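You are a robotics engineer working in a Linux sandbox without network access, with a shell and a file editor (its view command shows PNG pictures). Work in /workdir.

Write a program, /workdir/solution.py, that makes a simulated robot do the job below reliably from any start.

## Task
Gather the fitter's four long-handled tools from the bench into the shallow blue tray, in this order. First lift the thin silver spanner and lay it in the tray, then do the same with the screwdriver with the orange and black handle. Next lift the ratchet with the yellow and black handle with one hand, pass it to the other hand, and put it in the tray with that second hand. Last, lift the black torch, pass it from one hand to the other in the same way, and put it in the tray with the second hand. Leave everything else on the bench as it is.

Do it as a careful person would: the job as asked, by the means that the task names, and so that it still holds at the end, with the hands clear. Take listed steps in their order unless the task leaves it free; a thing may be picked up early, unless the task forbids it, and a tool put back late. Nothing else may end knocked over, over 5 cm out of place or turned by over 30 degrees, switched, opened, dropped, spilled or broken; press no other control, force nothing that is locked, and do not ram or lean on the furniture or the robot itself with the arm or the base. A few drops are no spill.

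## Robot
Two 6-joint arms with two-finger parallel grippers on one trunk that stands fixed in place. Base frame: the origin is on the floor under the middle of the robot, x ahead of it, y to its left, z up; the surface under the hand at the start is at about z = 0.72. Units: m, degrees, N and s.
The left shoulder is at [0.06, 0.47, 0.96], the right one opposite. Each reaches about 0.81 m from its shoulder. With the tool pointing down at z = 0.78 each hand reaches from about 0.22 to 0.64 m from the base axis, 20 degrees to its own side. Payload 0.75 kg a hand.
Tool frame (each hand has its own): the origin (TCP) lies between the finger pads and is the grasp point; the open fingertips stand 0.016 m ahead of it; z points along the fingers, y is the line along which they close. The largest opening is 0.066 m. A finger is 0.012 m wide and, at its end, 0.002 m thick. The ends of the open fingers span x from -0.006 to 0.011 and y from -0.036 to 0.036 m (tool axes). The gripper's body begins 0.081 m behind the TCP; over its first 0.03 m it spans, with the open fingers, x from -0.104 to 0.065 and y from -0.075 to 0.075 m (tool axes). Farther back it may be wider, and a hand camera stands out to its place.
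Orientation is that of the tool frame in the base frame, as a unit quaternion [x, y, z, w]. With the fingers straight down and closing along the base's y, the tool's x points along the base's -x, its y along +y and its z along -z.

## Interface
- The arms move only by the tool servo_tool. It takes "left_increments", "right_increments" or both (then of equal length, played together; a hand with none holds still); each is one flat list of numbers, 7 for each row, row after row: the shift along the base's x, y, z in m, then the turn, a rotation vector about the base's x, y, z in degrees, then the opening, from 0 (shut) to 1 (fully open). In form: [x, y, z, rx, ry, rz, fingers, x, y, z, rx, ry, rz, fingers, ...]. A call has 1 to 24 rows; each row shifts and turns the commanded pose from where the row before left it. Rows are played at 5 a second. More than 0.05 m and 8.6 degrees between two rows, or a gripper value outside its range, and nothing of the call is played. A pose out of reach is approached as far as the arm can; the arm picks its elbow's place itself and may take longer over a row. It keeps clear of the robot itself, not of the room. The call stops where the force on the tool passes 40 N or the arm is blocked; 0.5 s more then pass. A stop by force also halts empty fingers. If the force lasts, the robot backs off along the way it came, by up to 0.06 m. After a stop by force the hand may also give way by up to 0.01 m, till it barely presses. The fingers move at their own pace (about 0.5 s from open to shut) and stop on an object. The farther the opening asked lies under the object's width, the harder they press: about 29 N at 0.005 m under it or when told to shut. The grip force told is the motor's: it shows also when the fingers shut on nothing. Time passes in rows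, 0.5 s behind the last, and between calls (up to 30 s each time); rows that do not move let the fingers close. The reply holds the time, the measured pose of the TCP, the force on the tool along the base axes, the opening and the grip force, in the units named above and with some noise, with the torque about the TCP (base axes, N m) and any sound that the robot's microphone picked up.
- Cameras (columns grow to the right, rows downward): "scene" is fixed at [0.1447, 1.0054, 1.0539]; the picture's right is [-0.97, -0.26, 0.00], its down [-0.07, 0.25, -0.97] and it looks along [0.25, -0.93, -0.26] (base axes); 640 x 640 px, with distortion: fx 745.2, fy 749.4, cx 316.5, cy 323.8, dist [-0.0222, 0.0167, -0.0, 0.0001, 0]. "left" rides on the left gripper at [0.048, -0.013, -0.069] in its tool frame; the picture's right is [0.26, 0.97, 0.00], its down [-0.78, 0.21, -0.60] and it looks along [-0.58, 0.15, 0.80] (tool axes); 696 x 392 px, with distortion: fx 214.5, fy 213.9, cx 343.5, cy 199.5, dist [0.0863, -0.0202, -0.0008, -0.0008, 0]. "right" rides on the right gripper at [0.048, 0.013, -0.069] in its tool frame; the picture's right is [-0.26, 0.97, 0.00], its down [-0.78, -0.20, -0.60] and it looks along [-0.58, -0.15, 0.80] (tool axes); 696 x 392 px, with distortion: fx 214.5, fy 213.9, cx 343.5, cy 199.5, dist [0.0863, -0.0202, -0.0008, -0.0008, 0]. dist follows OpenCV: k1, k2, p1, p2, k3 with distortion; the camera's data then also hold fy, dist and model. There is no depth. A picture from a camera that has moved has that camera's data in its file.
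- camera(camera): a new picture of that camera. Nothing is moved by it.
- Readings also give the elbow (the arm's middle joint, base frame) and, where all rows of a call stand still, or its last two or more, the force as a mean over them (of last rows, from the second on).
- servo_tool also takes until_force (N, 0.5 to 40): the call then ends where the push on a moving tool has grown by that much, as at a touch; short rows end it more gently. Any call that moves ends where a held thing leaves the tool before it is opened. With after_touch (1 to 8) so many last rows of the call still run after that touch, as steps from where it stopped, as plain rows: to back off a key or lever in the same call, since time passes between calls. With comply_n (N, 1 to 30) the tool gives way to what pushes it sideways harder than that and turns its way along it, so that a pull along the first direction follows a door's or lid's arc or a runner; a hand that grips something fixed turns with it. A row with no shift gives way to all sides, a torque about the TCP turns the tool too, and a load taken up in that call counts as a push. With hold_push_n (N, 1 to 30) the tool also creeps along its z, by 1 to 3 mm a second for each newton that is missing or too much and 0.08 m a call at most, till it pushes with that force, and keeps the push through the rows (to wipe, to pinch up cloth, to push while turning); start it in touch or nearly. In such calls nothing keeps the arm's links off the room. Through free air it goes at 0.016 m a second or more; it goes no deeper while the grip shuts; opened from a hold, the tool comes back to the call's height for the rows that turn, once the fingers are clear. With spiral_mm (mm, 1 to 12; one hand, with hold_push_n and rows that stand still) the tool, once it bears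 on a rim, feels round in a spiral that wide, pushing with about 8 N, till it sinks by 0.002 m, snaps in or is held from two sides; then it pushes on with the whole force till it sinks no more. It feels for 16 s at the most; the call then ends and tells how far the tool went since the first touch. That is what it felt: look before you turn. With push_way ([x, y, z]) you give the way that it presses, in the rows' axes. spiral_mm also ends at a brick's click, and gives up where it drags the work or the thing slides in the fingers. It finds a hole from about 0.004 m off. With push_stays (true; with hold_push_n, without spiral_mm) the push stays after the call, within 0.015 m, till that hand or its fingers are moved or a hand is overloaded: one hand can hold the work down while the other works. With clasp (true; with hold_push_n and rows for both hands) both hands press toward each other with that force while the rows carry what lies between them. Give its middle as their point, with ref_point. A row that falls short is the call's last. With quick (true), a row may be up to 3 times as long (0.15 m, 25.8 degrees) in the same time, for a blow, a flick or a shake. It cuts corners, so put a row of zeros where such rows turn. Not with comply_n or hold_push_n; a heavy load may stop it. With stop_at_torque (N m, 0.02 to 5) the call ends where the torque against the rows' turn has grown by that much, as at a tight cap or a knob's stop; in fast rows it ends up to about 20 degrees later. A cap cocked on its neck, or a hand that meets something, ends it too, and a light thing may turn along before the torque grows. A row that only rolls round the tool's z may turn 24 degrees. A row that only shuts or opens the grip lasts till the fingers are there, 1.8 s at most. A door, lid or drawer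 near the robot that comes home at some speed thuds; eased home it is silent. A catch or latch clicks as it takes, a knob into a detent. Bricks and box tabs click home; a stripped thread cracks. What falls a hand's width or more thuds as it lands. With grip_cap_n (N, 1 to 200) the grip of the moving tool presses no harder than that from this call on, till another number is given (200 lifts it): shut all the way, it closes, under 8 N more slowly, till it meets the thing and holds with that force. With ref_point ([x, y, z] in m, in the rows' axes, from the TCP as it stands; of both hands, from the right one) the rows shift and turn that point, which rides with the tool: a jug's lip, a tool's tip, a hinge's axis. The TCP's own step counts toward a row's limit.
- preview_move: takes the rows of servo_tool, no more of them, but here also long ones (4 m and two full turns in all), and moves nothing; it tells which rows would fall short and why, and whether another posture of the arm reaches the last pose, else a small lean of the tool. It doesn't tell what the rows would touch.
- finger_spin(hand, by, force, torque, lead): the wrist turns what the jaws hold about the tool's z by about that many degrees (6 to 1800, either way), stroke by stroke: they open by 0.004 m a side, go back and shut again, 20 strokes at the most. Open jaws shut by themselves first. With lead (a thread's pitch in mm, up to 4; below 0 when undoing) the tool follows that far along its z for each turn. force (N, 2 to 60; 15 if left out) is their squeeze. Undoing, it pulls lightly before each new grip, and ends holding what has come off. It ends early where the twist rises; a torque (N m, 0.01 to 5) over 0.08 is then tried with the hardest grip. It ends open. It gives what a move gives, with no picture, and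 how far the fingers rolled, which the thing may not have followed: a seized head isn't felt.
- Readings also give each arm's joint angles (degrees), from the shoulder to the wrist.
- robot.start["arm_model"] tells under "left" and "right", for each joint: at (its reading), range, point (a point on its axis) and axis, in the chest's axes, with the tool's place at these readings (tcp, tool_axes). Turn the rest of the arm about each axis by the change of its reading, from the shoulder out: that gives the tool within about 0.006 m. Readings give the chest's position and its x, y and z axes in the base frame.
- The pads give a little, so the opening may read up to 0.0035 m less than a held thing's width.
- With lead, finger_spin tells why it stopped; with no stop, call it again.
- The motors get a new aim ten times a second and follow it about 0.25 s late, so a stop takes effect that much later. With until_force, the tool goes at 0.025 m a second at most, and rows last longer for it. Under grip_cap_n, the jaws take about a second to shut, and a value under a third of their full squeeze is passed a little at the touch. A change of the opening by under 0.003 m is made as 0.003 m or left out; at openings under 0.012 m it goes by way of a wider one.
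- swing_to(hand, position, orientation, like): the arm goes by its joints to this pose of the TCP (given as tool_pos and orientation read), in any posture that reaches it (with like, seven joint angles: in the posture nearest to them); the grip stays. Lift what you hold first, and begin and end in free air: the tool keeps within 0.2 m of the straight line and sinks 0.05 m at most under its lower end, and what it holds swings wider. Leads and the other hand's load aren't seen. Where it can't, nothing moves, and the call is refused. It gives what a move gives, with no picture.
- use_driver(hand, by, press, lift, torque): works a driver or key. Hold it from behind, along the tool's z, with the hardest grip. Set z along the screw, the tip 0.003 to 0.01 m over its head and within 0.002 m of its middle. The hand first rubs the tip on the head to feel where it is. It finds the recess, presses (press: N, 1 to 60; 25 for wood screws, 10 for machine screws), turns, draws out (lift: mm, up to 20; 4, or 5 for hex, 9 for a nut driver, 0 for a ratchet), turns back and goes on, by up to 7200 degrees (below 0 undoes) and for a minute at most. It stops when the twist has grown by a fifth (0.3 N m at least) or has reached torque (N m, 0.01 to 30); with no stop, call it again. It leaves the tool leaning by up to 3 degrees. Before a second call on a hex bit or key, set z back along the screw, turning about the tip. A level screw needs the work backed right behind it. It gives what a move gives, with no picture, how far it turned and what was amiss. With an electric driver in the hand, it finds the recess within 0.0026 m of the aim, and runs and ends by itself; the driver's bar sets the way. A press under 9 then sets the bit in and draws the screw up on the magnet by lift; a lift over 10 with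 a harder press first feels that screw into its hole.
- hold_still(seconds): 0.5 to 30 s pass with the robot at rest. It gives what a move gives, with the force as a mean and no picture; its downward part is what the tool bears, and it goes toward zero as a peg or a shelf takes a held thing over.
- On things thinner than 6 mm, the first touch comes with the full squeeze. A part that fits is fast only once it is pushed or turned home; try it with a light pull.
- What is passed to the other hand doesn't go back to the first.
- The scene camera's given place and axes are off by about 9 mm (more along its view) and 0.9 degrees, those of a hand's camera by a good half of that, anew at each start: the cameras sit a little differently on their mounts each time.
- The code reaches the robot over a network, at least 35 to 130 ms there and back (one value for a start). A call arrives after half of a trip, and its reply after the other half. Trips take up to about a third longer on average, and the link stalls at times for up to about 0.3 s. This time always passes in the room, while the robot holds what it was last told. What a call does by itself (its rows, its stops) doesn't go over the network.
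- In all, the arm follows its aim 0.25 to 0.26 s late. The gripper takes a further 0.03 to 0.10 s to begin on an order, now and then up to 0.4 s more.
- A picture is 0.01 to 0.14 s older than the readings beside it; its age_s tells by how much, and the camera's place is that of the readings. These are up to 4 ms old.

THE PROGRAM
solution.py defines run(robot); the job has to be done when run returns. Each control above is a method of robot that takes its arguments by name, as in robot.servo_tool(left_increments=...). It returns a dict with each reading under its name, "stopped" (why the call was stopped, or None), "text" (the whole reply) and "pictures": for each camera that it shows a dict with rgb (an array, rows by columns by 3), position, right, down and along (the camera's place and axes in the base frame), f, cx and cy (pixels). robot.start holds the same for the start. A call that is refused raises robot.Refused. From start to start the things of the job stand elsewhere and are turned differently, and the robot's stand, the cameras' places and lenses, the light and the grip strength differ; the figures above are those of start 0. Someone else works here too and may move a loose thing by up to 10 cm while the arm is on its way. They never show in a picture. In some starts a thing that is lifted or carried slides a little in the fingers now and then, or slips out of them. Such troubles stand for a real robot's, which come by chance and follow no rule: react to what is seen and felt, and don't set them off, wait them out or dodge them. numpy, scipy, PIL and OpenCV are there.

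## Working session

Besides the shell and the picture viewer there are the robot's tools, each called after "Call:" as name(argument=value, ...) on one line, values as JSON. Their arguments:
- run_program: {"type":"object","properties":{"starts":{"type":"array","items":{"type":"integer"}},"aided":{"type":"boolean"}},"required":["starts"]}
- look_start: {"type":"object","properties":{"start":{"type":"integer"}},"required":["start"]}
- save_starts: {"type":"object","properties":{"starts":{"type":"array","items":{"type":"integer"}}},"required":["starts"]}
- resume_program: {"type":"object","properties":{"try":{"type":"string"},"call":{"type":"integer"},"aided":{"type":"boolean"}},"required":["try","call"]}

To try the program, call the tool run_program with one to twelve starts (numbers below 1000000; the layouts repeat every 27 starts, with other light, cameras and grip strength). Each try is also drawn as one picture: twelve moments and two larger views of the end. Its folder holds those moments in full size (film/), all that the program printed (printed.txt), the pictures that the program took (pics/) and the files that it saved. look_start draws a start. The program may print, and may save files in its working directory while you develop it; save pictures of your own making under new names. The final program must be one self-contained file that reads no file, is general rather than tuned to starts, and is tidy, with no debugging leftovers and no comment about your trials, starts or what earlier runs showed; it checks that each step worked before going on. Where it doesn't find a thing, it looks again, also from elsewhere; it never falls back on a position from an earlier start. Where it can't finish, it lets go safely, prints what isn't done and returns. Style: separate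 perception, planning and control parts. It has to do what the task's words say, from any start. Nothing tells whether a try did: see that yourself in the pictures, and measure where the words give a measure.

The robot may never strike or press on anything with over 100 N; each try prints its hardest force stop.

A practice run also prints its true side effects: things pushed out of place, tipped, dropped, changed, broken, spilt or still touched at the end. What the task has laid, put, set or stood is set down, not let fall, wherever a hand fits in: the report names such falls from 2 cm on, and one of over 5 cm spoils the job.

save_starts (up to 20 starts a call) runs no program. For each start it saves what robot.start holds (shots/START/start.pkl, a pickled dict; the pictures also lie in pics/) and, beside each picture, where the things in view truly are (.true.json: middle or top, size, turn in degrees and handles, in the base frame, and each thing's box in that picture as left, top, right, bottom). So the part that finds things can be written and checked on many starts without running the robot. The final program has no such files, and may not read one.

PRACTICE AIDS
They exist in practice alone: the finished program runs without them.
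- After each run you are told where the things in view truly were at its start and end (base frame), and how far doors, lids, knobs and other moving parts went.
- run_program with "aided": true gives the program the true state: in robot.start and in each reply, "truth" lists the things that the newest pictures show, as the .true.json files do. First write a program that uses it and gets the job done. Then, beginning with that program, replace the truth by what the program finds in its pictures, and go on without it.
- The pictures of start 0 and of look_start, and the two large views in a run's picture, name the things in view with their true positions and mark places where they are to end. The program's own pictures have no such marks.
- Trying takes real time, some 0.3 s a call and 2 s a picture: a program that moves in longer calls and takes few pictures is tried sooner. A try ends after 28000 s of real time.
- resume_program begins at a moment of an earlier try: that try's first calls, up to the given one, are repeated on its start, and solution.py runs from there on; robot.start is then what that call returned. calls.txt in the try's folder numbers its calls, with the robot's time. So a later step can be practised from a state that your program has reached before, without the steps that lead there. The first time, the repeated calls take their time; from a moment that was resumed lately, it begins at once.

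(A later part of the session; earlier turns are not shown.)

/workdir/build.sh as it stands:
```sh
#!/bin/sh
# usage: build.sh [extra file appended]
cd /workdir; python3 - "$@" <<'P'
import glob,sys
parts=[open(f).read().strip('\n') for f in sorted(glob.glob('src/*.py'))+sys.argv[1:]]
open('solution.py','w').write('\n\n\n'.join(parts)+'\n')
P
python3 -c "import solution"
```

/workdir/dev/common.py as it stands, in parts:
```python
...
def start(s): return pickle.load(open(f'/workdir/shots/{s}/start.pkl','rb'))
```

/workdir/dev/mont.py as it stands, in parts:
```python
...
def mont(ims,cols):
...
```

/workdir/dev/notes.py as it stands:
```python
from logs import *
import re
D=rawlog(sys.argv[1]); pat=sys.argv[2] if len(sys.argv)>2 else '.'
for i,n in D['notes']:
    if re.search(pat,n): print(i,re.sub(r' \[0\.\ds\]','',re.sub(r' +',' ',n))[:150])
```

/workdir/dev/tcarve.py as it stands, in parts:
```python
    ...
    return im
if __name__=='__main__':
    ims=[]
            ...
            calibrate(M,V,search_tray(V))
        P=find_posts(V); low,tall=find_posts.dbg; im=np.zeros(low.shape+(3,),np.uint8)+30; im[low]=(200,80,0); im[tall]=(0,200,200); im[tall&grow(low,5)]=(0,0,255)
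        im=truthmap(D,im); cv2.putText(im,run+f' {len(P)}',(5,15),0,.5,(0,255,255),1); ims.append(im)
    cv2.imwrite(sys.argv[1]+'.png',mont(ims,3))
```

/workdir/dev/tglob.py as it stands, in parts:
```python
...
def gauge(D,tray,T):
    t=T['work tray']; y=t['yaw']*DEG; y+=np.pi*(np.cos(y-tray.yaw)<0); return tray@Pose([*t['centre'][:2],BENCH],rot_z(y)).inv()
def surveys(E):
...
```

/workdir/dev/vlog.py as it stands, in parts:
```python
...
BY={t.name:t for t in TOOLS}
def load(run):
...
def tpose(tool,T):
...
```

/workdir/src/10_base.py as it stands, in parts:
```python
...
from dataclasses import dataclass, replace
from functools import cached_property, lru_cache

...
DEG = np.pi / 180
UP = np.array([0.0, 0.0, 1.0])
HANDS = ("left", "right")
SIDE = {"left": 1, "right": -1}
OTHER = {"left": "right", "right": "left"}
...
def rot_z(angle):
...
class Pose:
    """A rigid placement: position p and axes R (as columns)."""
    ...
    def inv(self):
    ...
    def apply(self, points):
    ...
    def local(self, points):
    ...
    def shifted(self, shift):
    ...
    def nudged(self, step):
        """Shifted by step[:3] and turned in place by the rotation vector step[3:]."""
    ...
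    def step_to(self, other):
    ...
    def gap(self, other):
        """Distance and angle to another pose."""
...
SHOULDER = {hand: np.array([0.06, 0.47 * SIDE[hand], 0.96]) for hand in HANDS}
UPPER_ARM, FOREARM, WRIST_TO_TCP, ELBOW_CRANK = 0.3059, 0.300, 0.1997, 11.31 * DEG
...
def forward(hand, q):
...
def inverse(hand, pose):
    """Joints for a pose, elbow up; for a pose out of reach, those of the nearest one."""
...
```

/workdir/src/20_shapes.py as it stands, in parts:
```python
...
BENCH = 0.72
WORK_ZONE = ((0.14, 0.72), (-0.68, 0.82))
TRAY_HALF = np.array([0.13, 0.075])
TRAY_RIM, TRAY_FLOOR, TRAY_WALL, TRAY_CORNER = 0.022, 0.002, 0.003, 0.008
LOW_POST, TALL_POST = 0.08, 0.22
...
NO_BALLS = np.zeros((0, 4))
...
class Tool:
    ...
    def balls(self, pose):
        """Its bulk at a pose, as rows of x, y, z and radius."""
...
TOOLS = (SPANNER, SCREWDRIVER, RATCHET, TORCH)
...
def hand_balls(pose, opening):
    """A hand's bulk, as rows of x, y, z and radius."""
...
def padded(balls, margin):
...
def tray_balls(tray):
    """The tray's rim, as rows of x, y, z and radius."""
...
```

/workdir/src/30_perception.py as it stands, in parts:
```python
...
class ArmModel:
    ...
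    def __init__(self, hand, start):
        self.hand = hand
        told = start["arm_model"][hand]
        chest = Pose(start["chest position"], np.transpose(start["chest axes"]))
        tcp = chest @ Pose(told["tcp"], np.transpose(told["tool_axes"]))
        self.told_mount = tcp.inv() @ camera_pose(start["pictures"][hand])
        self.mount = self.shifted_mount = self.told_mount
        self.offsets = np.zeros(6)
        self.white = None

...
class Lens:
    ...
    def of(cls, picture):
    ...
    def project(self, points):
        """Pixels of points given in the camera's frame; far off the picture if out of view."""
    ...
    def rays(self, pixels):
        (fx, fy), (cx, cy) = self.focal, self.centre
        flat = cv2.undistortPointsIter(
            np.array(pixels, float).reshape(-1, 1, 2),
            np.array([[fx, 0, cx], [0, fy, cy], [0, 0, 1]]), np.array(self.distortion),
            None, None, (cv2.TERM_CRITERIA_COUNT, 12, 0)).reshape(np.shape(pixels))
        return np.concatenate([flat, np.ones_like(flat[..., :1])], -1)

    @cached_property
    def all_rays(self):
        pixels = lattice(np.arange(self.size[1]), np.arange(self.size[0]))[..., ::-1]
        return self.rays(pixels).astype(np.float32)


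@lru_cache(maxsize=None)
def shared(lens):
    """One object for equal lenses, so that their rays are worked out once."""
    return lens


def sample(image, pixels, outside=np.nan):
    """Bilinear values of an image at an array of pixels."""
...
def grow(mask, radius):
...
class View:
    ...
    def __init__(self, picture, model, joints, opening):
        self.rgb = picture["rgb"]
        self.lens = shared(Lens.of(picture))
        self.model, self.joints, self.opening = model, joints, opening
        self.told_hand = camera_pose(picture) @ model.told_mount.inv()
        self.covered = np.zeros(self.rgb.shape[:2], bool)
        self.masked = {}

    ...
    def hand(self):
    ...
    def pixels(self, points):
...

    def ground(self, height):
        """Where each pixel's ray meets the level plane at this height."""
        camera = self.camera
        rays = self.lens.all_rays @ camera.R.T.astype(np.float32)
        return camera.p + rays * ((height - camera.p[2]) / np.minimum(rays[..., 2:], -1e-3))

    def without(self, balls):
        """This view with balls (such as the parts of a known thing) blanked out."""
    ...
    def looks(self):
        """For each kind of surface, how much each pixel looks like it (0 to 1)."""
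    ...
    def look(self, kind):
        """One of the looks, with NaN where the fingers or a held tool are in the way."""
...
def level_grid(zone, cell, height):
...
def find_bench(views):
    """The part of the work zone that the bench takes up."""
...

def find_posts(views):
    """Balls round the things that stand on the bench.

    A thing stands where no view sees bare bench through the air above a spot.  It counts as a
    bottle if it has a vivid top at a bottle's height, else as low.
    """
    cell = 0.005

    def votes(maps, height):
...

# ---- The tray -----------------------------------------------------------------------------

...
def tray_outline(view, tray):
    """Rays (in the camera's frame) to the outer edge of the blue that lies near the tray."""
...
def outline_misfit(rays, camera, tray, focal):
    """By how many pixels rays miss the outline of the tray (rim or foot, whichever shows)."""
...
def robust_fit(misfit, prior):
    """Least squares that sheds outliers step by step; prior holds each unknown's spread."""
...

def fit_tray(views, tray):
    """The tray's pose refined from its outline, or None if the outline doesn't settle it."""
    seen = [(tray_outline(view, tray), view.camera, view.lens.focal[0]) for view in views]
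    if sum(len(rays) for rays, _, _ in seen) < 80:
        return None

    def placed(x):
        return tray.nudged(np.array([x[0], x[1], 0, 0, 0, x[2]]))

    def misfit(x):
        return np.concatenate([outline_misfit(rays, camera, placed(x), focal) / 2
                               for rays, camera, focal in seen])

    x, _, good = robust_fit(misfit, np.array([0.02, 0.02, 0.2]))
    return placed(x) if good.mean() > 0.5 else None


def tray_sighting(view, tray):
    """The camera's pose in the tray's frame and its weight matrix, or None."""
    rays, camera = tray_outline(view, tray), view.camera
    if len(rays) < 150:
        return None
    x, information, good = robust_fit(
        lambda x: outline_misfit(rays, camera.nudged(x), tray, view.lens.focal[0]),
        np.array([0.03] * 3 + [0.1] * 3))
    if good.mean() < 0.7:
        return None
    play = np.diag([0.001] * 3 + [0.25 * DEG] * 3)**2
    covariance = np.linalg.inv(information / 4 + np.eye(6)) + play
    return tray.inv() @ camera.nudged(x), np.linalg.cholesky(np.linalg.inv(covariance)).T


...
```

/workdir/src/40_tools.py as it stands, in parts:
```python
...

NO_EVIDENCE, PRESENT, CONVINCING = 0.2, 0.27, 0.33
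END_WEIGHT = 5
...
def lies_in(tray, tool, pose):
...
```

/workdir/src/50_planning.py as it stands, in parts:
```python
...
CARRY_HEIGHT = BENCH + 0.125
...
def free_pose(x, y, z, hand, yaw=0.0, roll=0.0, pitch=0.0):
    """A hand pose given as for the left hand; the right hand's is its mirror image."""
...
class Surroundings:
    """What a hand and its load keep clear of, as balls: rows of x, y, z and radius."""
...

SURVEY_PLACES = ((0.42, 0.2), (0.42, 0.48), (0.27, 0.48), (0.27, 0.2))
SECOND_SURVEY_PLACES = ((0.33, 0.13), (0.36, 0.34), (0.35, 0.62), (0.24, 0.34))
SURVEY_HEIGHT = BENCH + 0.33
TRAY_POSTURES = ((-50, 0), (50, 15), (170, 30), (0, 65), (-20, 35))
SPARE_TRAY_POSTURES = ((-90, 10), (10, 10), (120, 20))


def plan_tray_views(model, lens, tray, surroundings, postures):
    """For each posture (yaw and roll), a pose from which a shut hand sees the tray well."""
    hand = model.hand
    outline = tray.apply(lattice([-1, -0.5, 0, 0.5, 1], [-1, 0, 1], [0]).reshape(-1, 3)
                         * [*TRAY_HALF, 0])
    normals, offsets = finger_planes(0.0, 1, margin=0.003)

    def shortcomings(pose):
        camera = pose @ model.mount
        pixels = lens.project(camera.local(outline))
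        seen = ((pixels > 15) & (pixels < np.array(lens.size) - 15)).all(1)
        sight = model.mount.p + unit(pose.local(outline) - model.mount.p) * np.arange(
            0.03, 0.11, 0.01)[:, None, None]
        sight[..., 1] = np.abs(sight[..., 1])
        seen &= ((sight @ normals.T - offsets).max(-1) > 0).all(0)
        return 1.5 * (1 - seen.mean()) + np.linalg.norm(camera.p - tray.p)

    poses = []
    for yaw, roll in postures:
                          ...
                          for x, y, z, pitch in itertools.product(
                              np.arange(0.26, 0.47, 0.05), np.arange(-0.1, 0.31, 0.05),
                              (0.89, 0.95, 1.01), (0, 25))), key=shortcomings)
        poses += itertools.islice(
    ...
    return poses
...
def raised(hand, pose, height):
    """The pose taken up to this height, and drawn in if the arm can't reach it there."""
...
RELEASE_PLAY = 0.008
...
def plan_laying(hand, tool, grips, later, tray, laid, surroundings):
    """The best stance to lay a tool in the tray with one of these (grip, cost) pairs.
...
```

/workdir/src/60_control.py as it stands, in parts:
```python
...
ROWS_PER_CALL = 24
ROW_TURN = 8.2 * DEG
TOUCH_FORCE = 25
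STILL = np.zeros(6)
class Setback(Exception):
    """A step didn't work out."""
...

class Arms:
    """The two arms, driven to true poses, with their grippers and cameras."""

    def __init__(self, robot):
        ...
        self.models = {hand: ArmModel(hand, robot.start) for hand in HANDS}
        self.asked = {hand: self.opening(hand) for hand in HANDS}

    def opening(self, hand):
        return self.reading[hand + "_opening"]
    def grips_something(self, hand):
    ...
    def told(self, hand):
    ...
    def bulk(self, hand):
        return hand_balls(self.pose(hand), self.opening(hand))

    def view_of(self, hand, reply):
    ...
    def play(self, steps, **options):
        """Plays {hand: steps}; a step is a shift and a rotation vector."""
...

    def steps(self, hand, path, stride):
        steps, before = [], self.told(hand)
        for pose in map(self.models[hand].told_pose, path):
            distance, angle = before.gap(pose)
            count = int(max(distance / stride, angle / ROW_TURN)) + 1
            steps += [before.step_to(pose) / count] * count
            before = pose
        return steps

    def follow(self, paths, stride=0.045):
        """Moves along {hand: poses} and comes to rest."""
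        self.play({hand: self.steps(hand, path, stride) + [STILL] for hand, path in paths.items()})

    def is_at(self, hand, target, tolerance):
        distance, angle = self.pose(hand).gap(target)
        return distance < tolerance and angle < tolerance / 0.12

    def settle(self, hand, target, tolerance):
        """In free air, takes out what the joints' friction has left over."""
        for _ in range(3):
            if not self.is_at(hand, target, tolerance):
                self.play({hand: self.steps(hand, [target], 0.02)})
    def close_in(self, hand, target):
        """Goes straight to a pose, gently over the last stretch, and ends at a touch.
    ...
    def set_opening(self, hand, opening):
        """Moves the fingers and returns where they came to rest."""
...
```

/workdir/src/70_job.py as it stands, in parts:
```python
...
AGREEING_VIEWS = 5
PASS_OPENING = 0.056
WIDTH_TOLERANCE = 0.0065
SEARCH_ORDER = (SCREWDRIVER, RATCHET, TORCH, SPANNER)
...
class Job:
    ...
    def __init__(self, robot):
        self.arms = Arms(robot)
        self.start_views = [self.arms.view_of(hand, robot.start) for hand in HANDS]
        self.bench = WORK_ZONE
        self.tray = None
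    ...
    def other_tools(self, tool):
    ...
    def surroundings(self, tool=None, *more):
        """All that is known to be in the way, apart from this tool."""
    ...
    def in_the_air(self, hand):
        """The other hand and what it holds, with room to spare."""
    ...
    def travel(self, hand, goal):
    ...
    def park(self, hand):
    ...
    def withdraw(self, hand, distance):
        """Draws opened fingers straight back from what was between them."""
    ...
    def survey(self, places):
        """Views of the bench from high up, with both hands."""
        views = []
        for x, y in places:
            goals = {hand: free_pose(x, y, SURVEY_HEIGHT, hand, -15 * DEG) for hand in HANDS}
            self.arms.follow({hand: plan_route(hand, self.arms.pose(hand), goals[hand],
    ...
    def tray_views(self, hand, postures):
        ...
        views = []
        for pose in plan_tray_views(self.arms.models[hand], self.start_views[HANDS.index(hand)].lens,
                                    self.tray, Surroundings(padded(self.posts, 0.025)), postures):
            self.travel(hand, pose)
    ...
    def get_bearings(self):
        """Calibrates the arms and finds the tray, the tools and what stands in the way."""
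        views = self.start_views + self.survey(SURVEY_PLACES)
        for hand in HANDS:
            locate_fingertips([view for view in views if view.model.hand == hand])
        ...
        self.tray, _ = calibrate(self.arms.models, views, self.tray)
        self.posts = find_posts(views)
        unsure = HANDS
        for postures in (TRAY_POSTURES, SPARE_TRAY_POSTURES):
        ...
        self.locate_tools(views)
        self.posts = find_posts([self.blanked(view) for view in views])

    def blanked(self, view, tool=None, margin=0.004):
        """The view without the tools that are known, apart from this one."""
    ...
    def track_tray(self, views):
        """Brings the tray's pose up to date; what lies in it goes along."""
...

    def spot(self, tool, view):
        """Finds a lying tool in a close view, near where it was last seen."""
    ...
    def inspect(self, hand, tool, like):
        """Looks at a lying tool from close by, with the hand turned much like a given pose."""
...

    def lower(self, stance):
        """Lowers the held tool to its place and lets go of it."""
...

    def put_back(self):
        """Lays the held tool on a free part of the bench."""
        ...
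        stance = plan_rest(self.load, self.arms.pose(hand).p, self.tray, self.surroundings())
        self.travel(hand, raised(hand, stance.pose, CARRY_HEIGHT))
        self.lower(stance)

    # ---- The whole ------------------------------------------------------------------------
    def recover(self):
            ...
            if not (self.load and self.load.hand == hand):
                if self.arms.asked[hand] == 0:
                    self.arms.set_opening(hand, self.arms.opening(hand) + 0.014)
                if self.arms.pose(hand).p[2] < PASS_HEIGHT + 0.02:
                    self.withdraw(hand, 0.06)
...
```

View /workdir/dev/a.png

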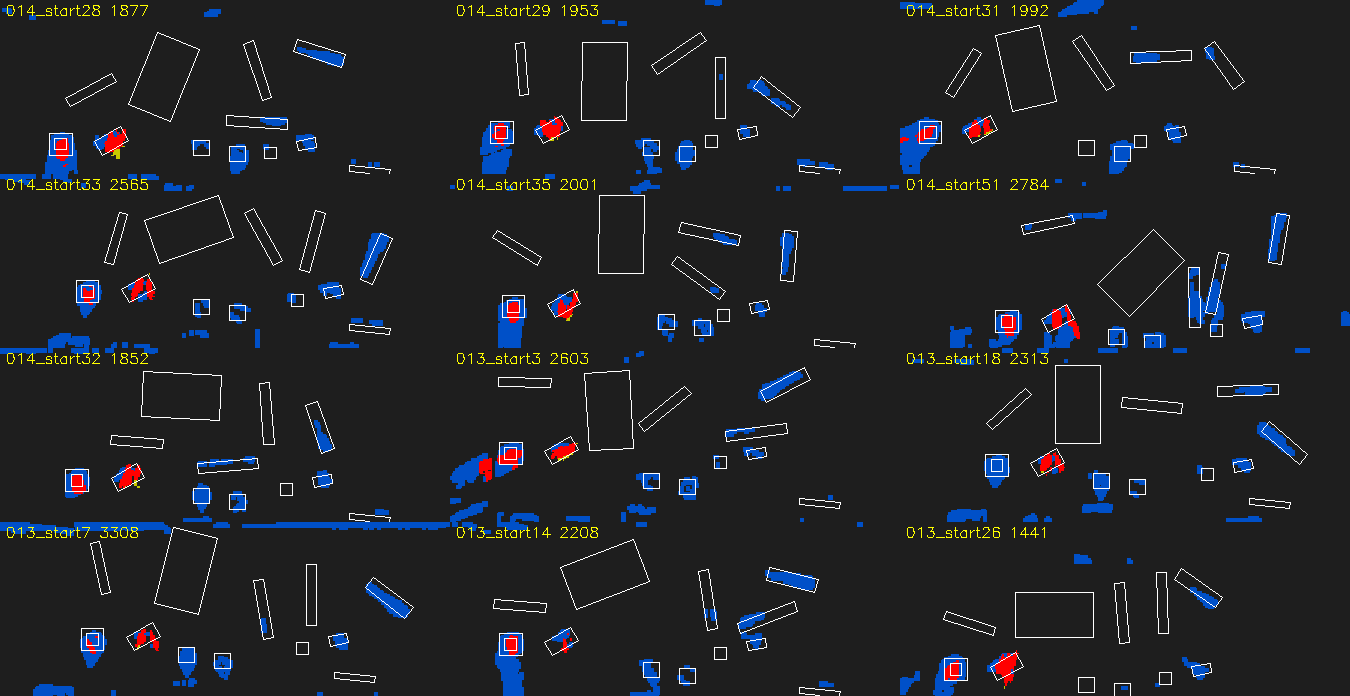

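View /workdir/dev/first.png

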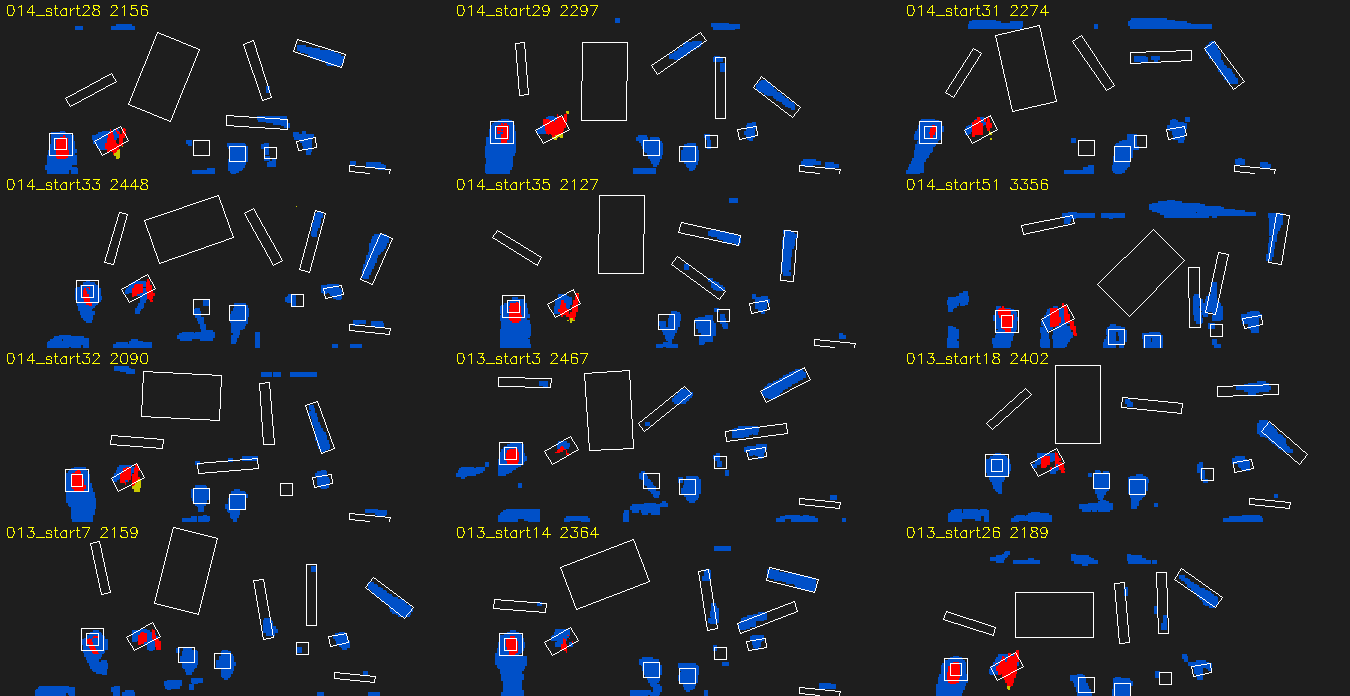

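```bash
cd /workdir; python3 - <<'E'
p='src/30_perception.py'; s=open(p).read()
a=s.index('def find_posts'); b=s.index('# ---- The tray')
s=s[:a]+'''def votes(views, maps, points):
    """The sum of the views' maps at these points, and how many of the views see each point."""
    values = np.array([sample(own + 0 * view.look("bare"), view.pixels(points))
                       for own, view in zip(maps, views)])
    return np.nansum(values, 0), np.isfinite(values).sum(0)


def columns(spots, top):
    """Balls that fill the air from the bench up to a height, over these spots."""
    spots = np.unique(np.rint(spots[:, :2] / 0.02), axis=0) * 0.02
    return np.reshape([[x, y, BENCH + height, 0.018] for x, y in spots
                       for height in np.arange(top - 0.012, 0, -0.025)], (-1, 4))


def find_posts(views, zone, known):
    """Balls round the things that stand in a zone of the bench, apart from the known balls.

    A thing stands where no view sees bare bench through the air just above a spot.  It counts
    as a bottle if it is broad or has a vivid top at a bottle's height, else as low.
    """
    grid = level_grid(zone, 0.005, BENCH)
    bare = [cv2.erode(view.looks["bare"], np.ones((3, 3))) for view in views]
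    vivid = [cv2.dilate(view.looks["vivid"], np.ones((5, 5))) for view in views]
    low, tops = grid[..., 0] > zone[0][0] + 0.04, False
    for height in (0.005, 0.02, 0.035, 0.05):
        clear, seen = votes(views, bare, grid + UP * height)
        low &= (clear < 0.25 * seen) & (seen >= 2)
    for height in (0.165, 0.175, 0.185):
        bright, seen = votes(views, vivid, grid + UP * height)
        tops |= (bright > 1.5) & (bright > 0.5 * seen)
    for ball in known:
        low &= np.linalg.norm(grid[..., :2] - ball[:2], axis=-1) > ball[3] + 0.028
    low = ndimage.binary_opening(low, np.ones((3, 3)))
    tops &= grow(low, 5)
    middles = ~grow(~grow(tops, 7), 8) | ~grow(~low, 6)
    tall = grow(middles, 5) | tops | (low & grow(tops, 7)) | (grow(tops, 4) & ~grow(middles, 8))
    return np.r_[columns(grid[low & ~tall], LOW_POST), columns(grid[tall], TALL_POST)]


'''+s[b:]
open(p,'w').write(s)
E
python3 - <<'E'
p='/workdir/src/30_perception.py'; s=open(p).read()
s=s.replace('''    middles = ~grow(~grow(tops, 7), 8) | ~grow(~low, 6)
    tall = grow(middles, 5) | tops | (low & grow(tops, 7)) | (grow(tops, 4) & ~grow(middles, 8))
''','''    middles = ~grow(~low, 6)
    labels, count = ndimage.label(grow(tops, 4))
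    for middle in ndimage.center_of_mass(tops, labels, range(1, count + 1)):
        middles[tuple(np.rint(middle).astype(int))] = True
    tall = grow(middles, 6) | tops | (low & grow(tops, 6))
''')
open(p,'w').write(s)
p='/workdir/src/70_job.py'; s=open(p).read()
s=s.replace("        self.posts = find_posts(views)\n","        self.posts = find_posts(views, find_bench(views), NO_BALLS)\n")
s=s.replace("find_posts([self.blanked(view) for view in views])","find_posts(views, self.bench, self.other_tools(None))")
open(p,'w').write(s)
E
./build.sh; cd dev; python3 - <<'E'
s=open('tcarve.py').read()
a=s.index("        P=find_posts(V)"); b=s.index("        im=truthmap")
s=s[:a]+'''        T=S[-1]['T']; P=find_posts(V,find_bench(V),NO_BALLS if sys.argv[1]=='first' else np.concatenate([t.balls(tpose(t,T)) for t in TOOLS])); im=np.zeros((116,300,3),np.uint8)+30
        for b in sorted(P,key=lambda b:b[2]): cv2.circle(im,(int(round((b[1]-WORK_ZONE[1][0])/.005)),int(round((b[0]-WORK_ZONE[0][0])/.005))),int(round(b[3]/.005)),(200,80,0) if b[2]<.85 else (0,0,220),-1)
'''+s[b:]
open('tcarve.py','w').write(s)
E
R=$(echo 014_start{28,29,31,33,35,51,32} 013_start{3,18,7,14,26}); python3 tcarve.py a $R
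```

```text
(no output)
```

View /workdir/dev/a.png

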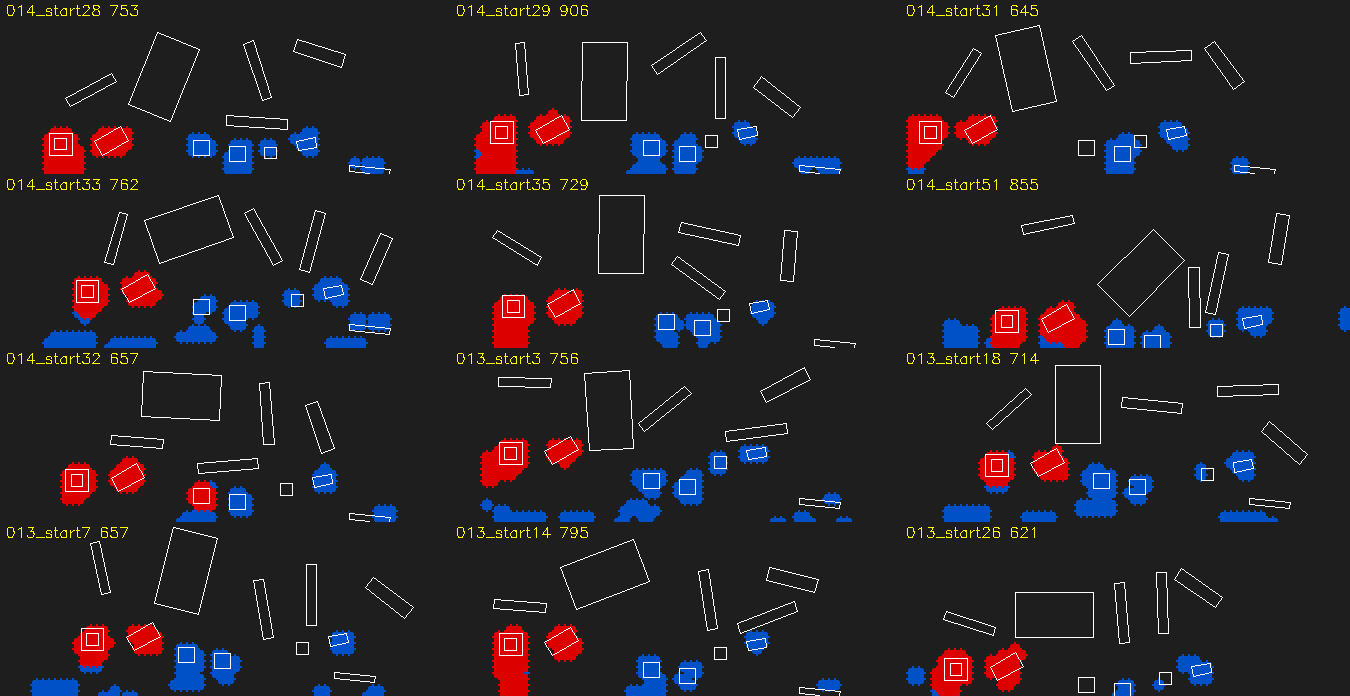

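```bash
cd /workdir/dev; python3 notes.py 014_start29 | sed -n '/==== torch/,$p' | cut -c1-120 | head -42; echo; python3 notes.py 014_start32 | sed -n '/==== ratchet/,$p' | grep -v 'plan_grasp\|still_there\|fit_tray' | cut -c1-120
```

```text
138 ==== torch
138 plan_grasp torch left>right cost 0.2 open 0.054 tilt 3
138 plan_grasp torch right>left cost 28299.8 open 0.054 tilt 47
141 search_tool torch 1 0.57/1.00 at [0.462 0.401 0.739] -128
141 plan_grasp torch left>right cost 0.0 open 0.054 tilt 3
143 still_there torch True 0.53/0.89 at [0.462 0.401 0.739] -128
146 close_in left short -0.3 off [-1. -0. 0.]
147 still_there torch True 0.44/0.83 at [0.462 0.401 0.739] -128
148 set_opening left 0.000 -> 0.0288
149 >>>> The torch: a move was stopped (stopped in row 6 (left hand): the held thing left the tool; the commanded pose i
150 set_opening left 0.014 -> 0.014
153 plan_grasp torch left>right cost 0.0 open 0.054 tilt 3
153 plan_grasp torch right>left cost 28078.3 open 0.054 tilt 47
155 search_tool torch 1 0.59/0.94 at [0.485 0.383 0.74 ] -122
157 search_tool torch 1 0.60/1.00 at [0.486 0.381 0.739] -121
157 plan_grasp torch left>right cost 0.0 open 0.054 tilt 3
159 still_there torch True 0.54/0.90 at [0.485 0.381 0.739] -121
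161 close_in left short -0.7 off [-1. 1. 1.]
162 still_there torch True 0.49/0.84 at [0.484 0.382 0.739] -121
163 set_opening left 0.000 -> 0.0285
164 plan_laying torch right cost 0.8 at [ 35. -42. 21.] tilt 3
164 plan_pass [0.33500997 0. 0.88 ] 0 cost 1.5
169 fit_offered torch 0.69/0.79 at [ 0.331 -0.008 0.88 ] -2 d [-5. -8. -0.] swing -2 x 0.011
169 plan_pass [0.33252066 0. 0.88 ] 0 cost 1.0
169 plan_taking -0.021
175 close_in right short -0.5 off [ 0. -0. 0.]
176 set_opening right 0.000 -> 0.0267
177 set_opening left 0.056 -> 0.0561
180 plan_laying torch right cost 0.8 at [ 35. -42. 21.] tilt 3
182 fit_tray [-3. 70. 0.] 2.2
182 plan_laying torch right cost 0.8 at [ 35. -42. 21.] tilt 3
184 fit_tray None
184 plan_laying torch right cost 0.8 at [ 35. -42. 21.] tilt 3
188 close_in right short 23.4 off [ -8. 16. -23.]
188 >>>> The torch: it met something on the way down.
196 close_in right short -0.1 off [-0. 0. 0.]
197 set_opening right 0.033 -> 0.0334
198 plan_laying torch right cost 0.8 at [ 35. -42. 21.] tilt 3
198 plan_grasp torch right>right cost 0.0 open 0.054 tilt 3
198 plan_grasp torch right>left cost 0.0 open 0.054 tilt 3
200 search_tool torch 1 None
200 >>>> The torch: it isn't where it was expected.

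92 ==== ratchet
94 search_tool ratchet 1 0.65/1.00 at [0.529 0.079 0.732] 96
100 close_in left short -1.1 off [-0. 1. 1.]
102 set_opening left 0.000 -> 0.016
103 plan_laying ratchet right cost 0.2 at [ 0. -48. 14.] tilt 0
103 plan_pass [0.35382465 0. 0.88 ] 0 cost 2.1
108 fit_offered ratchet 0.55/0.62 at [ 0.356 -0.002 0.88 ] 2 d [ 2. -0. 0.] swing 2 x 0.022
108 plan_pass [0.35479773 0. 0.88 ] 0 cost 1.2
108 plan_taking None
108 >>>> The ratchet: there is no room on it for the second hand.
117 close_in left short 0.5 off [-1. -1. -1.]
118 set_opening left 0.024 -> 0.024
121 search_tool ratchet 1 0.70/1.00 at [0.43 0.003 0.732] 90
127 close_in left short -0.4 off [2. 0. 0.]
129 set_opening left 0.000 -> 0.016
130 plan_laying ratchet right cost 0.2 at [ 0. -48. 14.] tilt 0
130 plan_pass [0.35516276 0. 0.88 ] 0 cost 2.6
134 fit_offered ratchet 0.52/0.72 at [ 0.357 -0.001 0.882] -11 d [ 1. -5. 0.] swing -10 x 0.020
134 plan_pass [0.35670469 0. 0.88 ] 0 cost 1.3
135 plan_taking 0.05
140 close_in right short 0.7 off [-1. -1. -1.]
141 set_opening right 0.000 -> 0.0133
142 set_opening left 0.056 -> 0.0558
144 plan_laying ratchet right cost 0.1 at [ 18. -48. 14.] tilt 0
147 plan_laying ratchet right cost 0.1 at [ 19. -48. 14.] tilt 0
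149 plan_laying ratchet right cost 0.1 at [ 19. -48. 14.] tilt 0
155 close_in right short 8.2 off [-4. -3. -8.]
156 set_opening right 0.021 -> 0.0207
159 search_tool ratchet 1 0.62/1.00 at [ 0.349 -0.059 0.734] 87
159 lies_in ratchet True [ 21. -50. 14.] -0
159 ==== torch
162 search_tool torch 1 0.54/1.00 at [0.402 0.385 0.739] 19
166 close_in left short -0.8 off [0. 0. 1.]
168 set_opening left 0.000 -> 0.0269
169 plan_laying torch right cost 0.2 at [-34. 42. 21.] tilt 9
169 plan_pass [3.55495049e-01 5.51697364e-19 8.80000000e-01] 180 cost 2.1
174 fit_offered torch 0.64/0.59 at [ 0.359 -0.005 0.882] -179 d [-2. 3. -0.] swing 0 x 0.012
174 plan_pass [3.56469760e-01 4.32329762e-19 8.80000000e-01] 180 cost 1.4
174 plan_taking -0.021
181 close_in right short -0.8 off [-1. -2. 1.]
182 set_opening right 0.000 -> 0.0269
183 set_opening left 0.056 -> 0.0559
186 plan_laying torch right cost 0.2 at [-34. 42. 21.] tilt 9
189 plan_laying torch right cost 4.0 at [-35. 48. 21.] tilt 9
191 plan_laying torch right cost 4.0 at [-34. 48. 21.] tilt 9
197 close_in right short 9.4 off [-1. -2. -9.]
198 set_opening right 0.035 -> 0.0347
201 search_tool torch 1 0.57/1.00 at [ 0.282 -0.18 0.741] 177
201 lies_in torch True [-42. 48. 28.] -0
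205 >>>> All four are in the tray.
```

```bash
cd /workdir/dev; python3 notes.py 014_start32 fit_tray | tail -4; cat > ttray.py <<'E'
from vlog import *
def drawtray(im,v,t,col):
    P=v.pixels(tray_balls(t)[:,:3]+[0,0,.003])
    for p in P: cv2.circle(im,(int(p[0]),int(p[1])),2,col,-1)
def ttruth(e): t=e['T']['work tray']; return Pose([*t['centre'][:2],BENCH],rot_z(t['yaw']*DEG))
if __name__=='__main__':
  ims=[]
  for spec in sys.argv[1:]:
    run,idx=spec.split(':'); D,M,E,tray=load(run)
    for e in [e for e in E if e['tag']==idx.split(',')[0]][int(idx.split(',')[1]):]:
        v=e['view']; im=v.rgb[...,::-1].copy(); drawtray(im,v,Pose(*e['tray']),(0,255,0))
        if e['load']: v=v.without(padded(BY[e['tool']].balls(v.hand@Pose(*e['load'][1:])),.004))
        for p in v.lens.project(tray_outline(v,Pose(*e['tray']))): im[int(p[1]),int(p[0])]=(0,0,255)
        im=cv2.resize(im,None,fx=.75,fy=.75,interpolation=cv2.INTER_AREA); cv2.putText(im,f"{run[4:]} {e['i']} {e['tool']}",(5,im.shape[0]-8),0,.6,(0,255,255),2); ims.append(im)
  cv2.imwrite('a.png',mont(ims,3))
E
python3 ttray.py 014_start29:lay_in_tray,-4 014_start32:lay_in_tray,-3 014_start51:lay_in_tray,-2
```

```text
147 fit_tray [-0. -1. 0.] -1.9
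149 fit_tray [0. 0. 0.] -0.2
189 fit_tray [-103. 55. 0.] 90.1
191 fit_tray [ 0. -49. 0.] 0.4
```

View /workdir/dev/a.png

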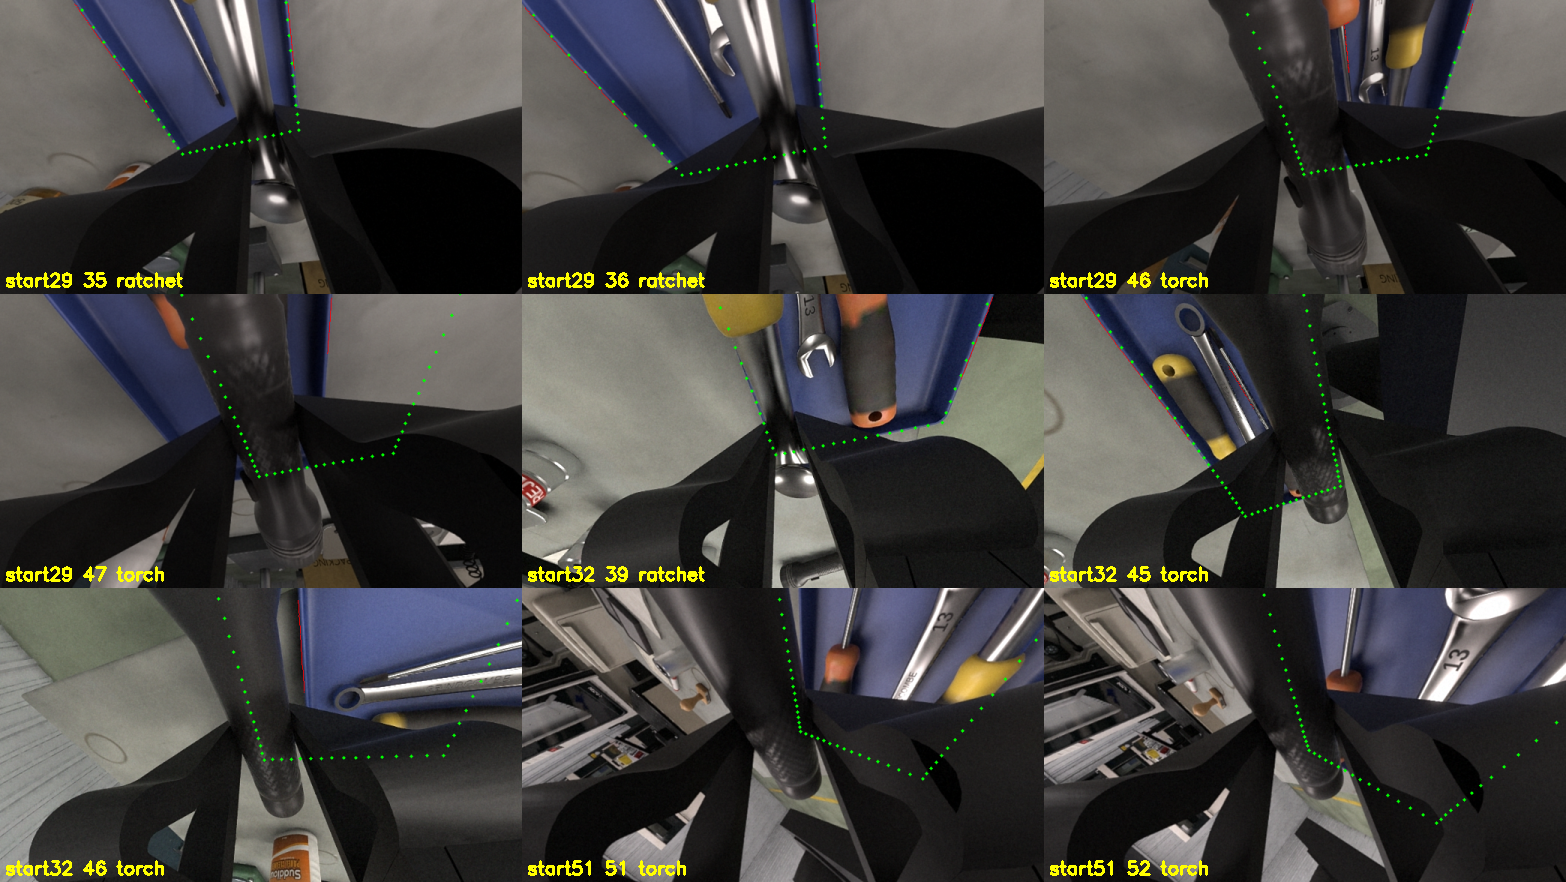

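```bash
cd /workdir; python3 - <<'E'
p='src/60_control.py'; s=open(p).read()
s=s.replace('''ROW_TURN = 8.2 * DEG
''','''ROW_SHIFT, ROW_TURN = 0.049, 8.5 * DEG
TAKE_UP = 0.25 * DEG
''')
s=s.replace('''class Arms:
''','''def aim_for(hand, pose, drag):
    """The command that brings the soft arm to a pose, against its weight and its friction.

    drag tells, from -1 to 1, which way the waist, the shoulder and the elbow have last moved.
    """
    joints = inverse(hand, pose)
    lever = (pose.p - SHOULDER[hand]) @ rot_z(joints[0])[:, 0]
    beyond_elbow = lever - UPPER_ARM * np.sin(joints[1] + ELBOW_CRANK)
    sag = np.array([0, 3.5 * beyond_elbow - 4.1 * lever, -1.6 * beyond_elbow])
    friction = np.array([0.15, 0.3 + 1.7 * abs(lever), 0.2 + 0.85 * abs(beyond_elbow)])
    lead = np.r_[sag + friction * drag, 0, 0, 0] * DEG
    return forward(hand, joints + lead) @ forward(hand, joints).inv() @ pose


def divided(start, end, shift, turn):
    """Equal steps from one pose to another, none longer than this shift and this turn."""
    distance, angle = start.gap(end)
    count = int(max(distance / shift, angle / turn)) + 1
    return [start.step_to(end) / count] * count


class Arms:
''')
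s=s.replace('''        self.asked = {hand: self.opening(hand) for hand in HANDS}
''','''        self.asked = {hand: self.opening(hand) for hand in HANDS}
        self.drag = {hand: np.zeros(3) for hand in HANDS}
''')
a=s.index('    def steps('); b=s.index('    def is_at')
s=s[:a]+'''    def steps(self, hand, path, stride):
        """The steps along a path; where a joint turns back, its friction is taken up first."""
        pose, drag = self.told(hand), self.drag[hand]
        aims = [aim_for(hand, pose, drag)]
        for corner in map(self.models[hand].told_pose, path):
            for step in divided(pose, corner, stride, 0.9 * ROW_TURN):
                before, pose = pose, pose.nudged(step)
                turned = (inverse(hand, pose) - inverse(hand, before))[:3]
                drag = np.clip(drag + turned / TAKE_UP, -1, 1)
                taken_up = aim_for(hand, before, drag)
                if taken_up.gap(aims[-1])[0] > 0.004:
                    aims.append(taken_up)
                aims.append(aim_for(hand, pose, drag))
        self.drag[hand] = drag
        return [step for pair in zip(aims, aims[1:]) for step in divided(*pair, ROW_SHIFT, ROW_TURN)]

    def follow(self, paths, stride=0.043):
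        """Moves along {hand: poses} and comes to rest."""
        self.play({hand: self.steps(hand, path, stride) + [STILL] for hand, path in paths.items()})

'''+s[b:]
s=s.replace('''        return hand_balls(self.pose(hand), self.opening(hand))
''','''        """The hand and the forearm, as balls."""
        pose = self.pose(hand)
        forearm = np.linspace(pose.apply([0, 0, -WRIST_TO_TCP]), self.reading[hand + "_elbow"], 9)
        return np.r_[hand_balls(pose, self.opening(hand)), np.c_[forearm, np.full(9, 0.04)]]
''')
open(p,'w').write(s)

p='src/30_perception.py'; s=open(p).read()
a=s.index('def fit_tray'); b=s.index('def tray_sighting')
s=s[:a]+'''def fit_tray(views, tray):
    """The tray's pose refined from its outline, or None if the outline doesn't settle it."""
    seen = [(rays, view) for view in views if len(rays := tray_outline(view, tray))]
    if not seen:
        return None

    def placed(x):
        return tray.nudged(np.array([x[0], x[1], 0, 0, 0, x[2]]))

    def misfit(x):
        return np.concatenate([outline_misfit(rays, view.camera, placed(x), view.lens.focal[0]) / 2
                               for rays, view in seen])

    x, _, good = robust_fit(misfit, np.array([0.02, 0.02, 0.2]))
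    matched = placed(x).local(np.concatenate(
        [view.level_points(rays, BENCH + TRAY_RIM / 2) for rays, view in seen])[good])
    bearings = np.arctan2(*(matched[:, :2] / TRAY_HALF).T)
    covered = len(np.unique(np.floor(bearings / (10 * DEG)))) / 36
    fit_tray.dbg = round(good.mean(), 2), round(covered, 2)
    return placed(x) if good.mean() > 0.6 and covered > 0.45 else None


'''+s[b:]
s=s.replace('''    def ground(self, height):
        """Where each pixel's ray meets the level plane at this height."""
        camera = self.camera
        rays = self.lens.all_rays @ camera.R.T.astype(np.float32)
        return camera.p + rays * ((height - camera.p[2]) / np.minimum(rays[..., 2:], -1e-3))
''','''    def level_points(self, rays, height):
        """Where rays (in the camera's frame) meet the level plane at this height."""
        camera = self.camera
        rays = rays @ camera.R.T.astype(np.float32)
        return camera.p + rays * ((height - camera.p[2]) / np.minimum(rays[..., 2:], -1e-3))

    def ground(self, height):
        return self.level_points(self.lens.all_rays, height)
''')
open(p,'w').write(s)

p='src/50_planning.py'; s=open(p).read()
s=s.replace('''SURVEY_PLACES = ((0.42, 0.2), (0.42, 0.48), (0.27, 0.48), (0.27, 0.2))
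SECOND_SURVEY_PLACES = ((0.33, 0.13), (0.36, 0.34), (0.35, 0.62), (0.24, 0.34))
''','''SURVEY_PLACES = ((0.42, 0.16, -15), (0.42, 0.32, -15), (0.42, 0.48, -15), (0.34, 0.6, -15),
                 (0.27, 0.46, -15), (0.27, 0.2, -15))
SECOND_SURVEY_PLACES = ((0.33, 0.16, 25), (0.4, 0.4, 25), (0.38, 0.62, 10), (0.24, 0.34, -50))
''')
s=s.replace('''SPARE_TRAY_POSTURES = ((-90, 10), (10, 10), (120, 20))
''','''SPARE_TRAY_POSTURES = ((-90, 10), (10, 10), (120, 20))
LOOKOUT_POSTURES = ((-45, 20), (-20, 35), (-80, 30))
''')
s=s.replace('''                              np.arange(0.26, 0.47, 0.05), np.arange(-0.1, 0.31, 0.05),
                              (0.89, 0.95, 1.01), (0, 25))), key=shortcomings)''','''                              np.arange(0.26, 0.47, 0.05), np.arange(nearest, nearest + 0.41, 0.05),
                              (0.89, 0.95, 1.01), (0, 25)) if x < 0.38 or z > 1), key=shortcomings)''')
s=s.replace('''def plan_tray_views(model, lens, tray, surroundings, postures):
    """For each posture (yaw and roll), a pose from which a shut hand sees the tray well."""
    hand = model.hand
''','''def plan_tray_views(model, tray, surroundings, postures, nearest=-0.1):
    """For each posture (yaw and roll), a pose from which a shut hand sees the tray well.

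    The hand stays at least nearest to its own side of the middle, and high if it is far out.
    """
    hand, lens = model.hand, model.lens
''')
open(p,'w').write(s)
p='src/30_perception.py'; s=open(p).read()
s=s.replace("        self.offsets = np.zeros(6)\n","        self.lens = Lens.of(start[\"pictures\"][hand])\n        self.offsets = np.zeros(6)\n")
s=s.replace("        self.lens = shared(Lens.of(picture))\n        self.model, self.joints, self.opening = model, joints, opening","        self.model, self.lens, self.joints, self.opening = model, model.lens, joints, opening")
s=s.replace('''@lru_cache(maxsize=None)
def shared(lens):
    """One object for equal lenses, so that their rays are worked out once."""
    return lens


''','')
open(p,'w').write(s)
p='src/10_base.py'; s=open(p).read()
s=s.replace("cached_property, lru_cache","cached_property"); open(p,'w').write(s)

p='src/70_job.py'; s=open(p).read()
s=s.replace('''        for x, y in places:
            goals = {hand: free_pose(x, y, SURVEY_HEIGHT, hand, -15 * DEG) for hand in HANDS}''','''        for x, y, yaw in places:
            goals = {hand: free_pose(x, y, SURVEY_HEIGHT, hand, yaw * DEG) for hand in HANDS}''')
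s=s.replace('''plan_tray_views(self.arms.models[hand], self.start_views[HANDS.index(hand)].lens,
                                    self.tray, Surroundings(padded(self.posts, 0.025)), postures):''','''plan_tray_views(self.arms.models[hand], self.tray,
                                    Surroundings(padded(self.posts, 0.025)), postures):''')
s=s.replace('''        self.start_views = [self.arms.view_of(hand, robot.start) for hand in HANDS]
''','')
s=s.replace('''        views = self.start_views + self.survey(SURVEY_PLACES)
''','''        views = [self.arms.view_of(hand, self.arms.reading) for hand in HANDS]
        views += self.survey(SURVEY_PLACES)
''')
s=s.replace('''    def spot(self, tool, view):''','''    def watch_tray(self, hand):
        """A free hand looks where the tray is now, keeping clear of the other one."""
        other = OTHER[hand]
        self.arms.asked[hand] = 0.0
        around = self.surroundings(None, padded(self.in_the_air(hand), 0.03))
        nearest = max(SIDE[hand] * self.arms.pose(other).p[1] + 0.15, -0.1)
        for posture in LOOKOUT_POSTURES:
            for pose in plan_tray_views(self.arms.models[hand], self.tray, around, [posture], nearest):
                if not self.arms.is_at(hand, pose, 0.06):
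                    self.travel(hand, pose)
                if self.track_tray([self.arms.look(hand).without(padded(self.in_the_air(hand), -0.01))]):
                    return
        raise Setback("the tray can't be made out")

    def spot(self, tool, view):''')
a=s.index('    def lower('); b=s.index('    def put_back')
s=s[:a]+'''    def hover(self, stance):
        hand, above = self.load.hand, stance.pose.shifted(UP * HOVER)
        self.travel(hand, raised(hand, stance.pose, CARRY_HEIGHT))
        self.arms.follow({hand: [above]}, 0.025)
        self.arms.settle(hand, above, 0.003)

    def lower(self, stance):
        """Lowers the held tool to its place and lets go of it."""
        hand, tool = self.load.hand, self.load.tool
        short = self.arms.close_in(hand, stance.pose.shifted(-UP * 0.001))
        if not self.arms.grips_something(hand):
            raise Setback("it slipped out")
        if short > TRAY_RIM:
            raise Setback("it met something on the way down")
        self.load, self.places[tool] = None, stance.place
        self.arms.set_opening(hand, self.arms.opening(hand) + RELEASE_PLAY)
        self.withdraw(hand, 0.05)

    def lay_in_tray(self):
        hand, tool = self.load.hand, self.load.tool
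        for _ in range(4):
            tray, stance = self.tray, self.plan_laying(hand, tool, [(self.load.in_hand, 0.0)])
            self.hover(stance)
            self.watch_tray(OTHER[hand])
            shift, turn = tray.gap(self.tray)
            if shift < 0.012 and turn < 4 * DEG:
                break
        else:
            raise Setback("the tray doesn't stay put")
        moved = self.tray @ tray.inv()
        stance = replace(stance, pose=moved @ stance.pose, place=moved @ stance.place)
        self.arms.settle(hand, stance.pose.shifted(UP * HOVER), 0.003)
        self.lower(stance)
        self.watch_tray(OTHER[hand])
        self.park(OTHER[hand])
        self.inspect(hand, tool, stance.pose)
        if not lies_in(self.tray, tool, self.places[tool]):
            raise Setback("it doesn't lie wholly in the tray")
        self.laid.append(tool)

'''+s[b:]
s=s.replace('''        self.travel(hand, raised(hand, stance.pose, CARRY_HEIGHT))
        self.lower(stance)
''','''        self.hover(stance)
        self.lower(stance)
''')
s=s.replace("PASS_OPENING = 0.056\n","HOVER = 0.045\nPASS_OPENING = 0.056\n")
s=s.replace('''                if self.arms.asked[hand] == 0:
                    self.arms.set_opening(hand, self.arms.opening(hand) + 0.014)
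''','''                if self.arms.asked[hand] == 0:
                    self.arms.set_opening(hand, self.arms.opening(hand) + 0.014)
''')
open(p,'w').write(s)
p='src/40_tools.py'; s=open(p).read()
s=s.replace("NO_EVIDENCE, PRESENT, CONVINCING = 0.2, 0.27, 0.33","NO_EVIDENCE, PRESENT, CONVINCING = 0.2, 0.3, 0.35")
open(p,'w').write(s)
E
sed -i 's|_wrap(None,.fit_tray.,.*|_wrap(None,"fit_tray",lambda r,v,t:(r and f"{(t.local(r.p)*1000).round()} {(r.yaw-t.yaw)/DEG:.1f}",getattr(fit_tray,"dbg",0)))|' dev/spy.py; ./build.sh; cd dev; for r in $(cd ../runs; ls -d 01[34]_*); do python3 notes.py $r 'fit_offered|still_there' ; done | awk '{k=$2" "$3" "($2=="still_there"?$4:""); v=($2=="still_there"?$5:$4); a[k]=a[k]" "substr(v,2,3)} END{for(k in a) print k,a[k]}' | sort; python3 notes.py 014_start32 'plan_grasp ratchet'
```

```text
fit_offered ratchet   .62 .62 .61 .61 .64 .55 .56 .58 .55 .52 .60 .54 .53
fit_offered screwdriver   .67 .66 .65 .64 .64 .67 .59 .59
fit_offered torch   .55 .58 .63 .62 .68 .60 .69 .65 .64 .60 .59 .36
still_there ratchet False  .15 0.0
still_there ratchet True  .71 .59 .72 .68 .68 .70 .69 .72 .68 .69 .56 .53 .58 .60 .65 .60 .55 .56 .69 .63 .66 .53 .61 .60 .59 .59
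still_there screwdriver True  .53 .47 .71 .57 .70 .65 .65 .60 .60 .56 .57 .60 .56 .51 .65 .68 .71 .60 .57 .51 .62 .58 .71 .59
still_there spanner False  0.0
still_there spanner True  .56 .59 .51 .52 .42 .35 .43 .38 .44 .44 .37 .47 .56 .59 .64 .61 .66 .59 .66 .62 .63 .38 .42 .58 .51 .45 .49 .36 .49 .49 .49 .47 .47 .34 .50 .49 .56 .47
still_there torch False  .18 .25 .26 .26 .25 .23 .26
still_there torch True  .58 .61 .53 .50 .57 .61 .55 .63 .46 .38 .63 .63 .53 .44 .54 .49 .53 .45 .54 .50 .52 .48 .55 .53 .57 .52 .28 .30 .31 .28
92 plan_grasp ratchet left>right cost 2.5 open 0.037 tilt 24
92 plan_grasp ratchet right>left cost 35.6 open 0.022 tilt 49
94 plan_grasp ratchet left>right cost 2.5 open 0.037 tilt 24
119 plan_grasp ratchet left>right cost 1.3 open 0.037 tilt 12
119 plan_grasp ratchet right>left cost 3.9 open 0.037 tilt 24
121 plan_grasp ratchet left>right cost 1.3 open 0.037 tilt 12
```

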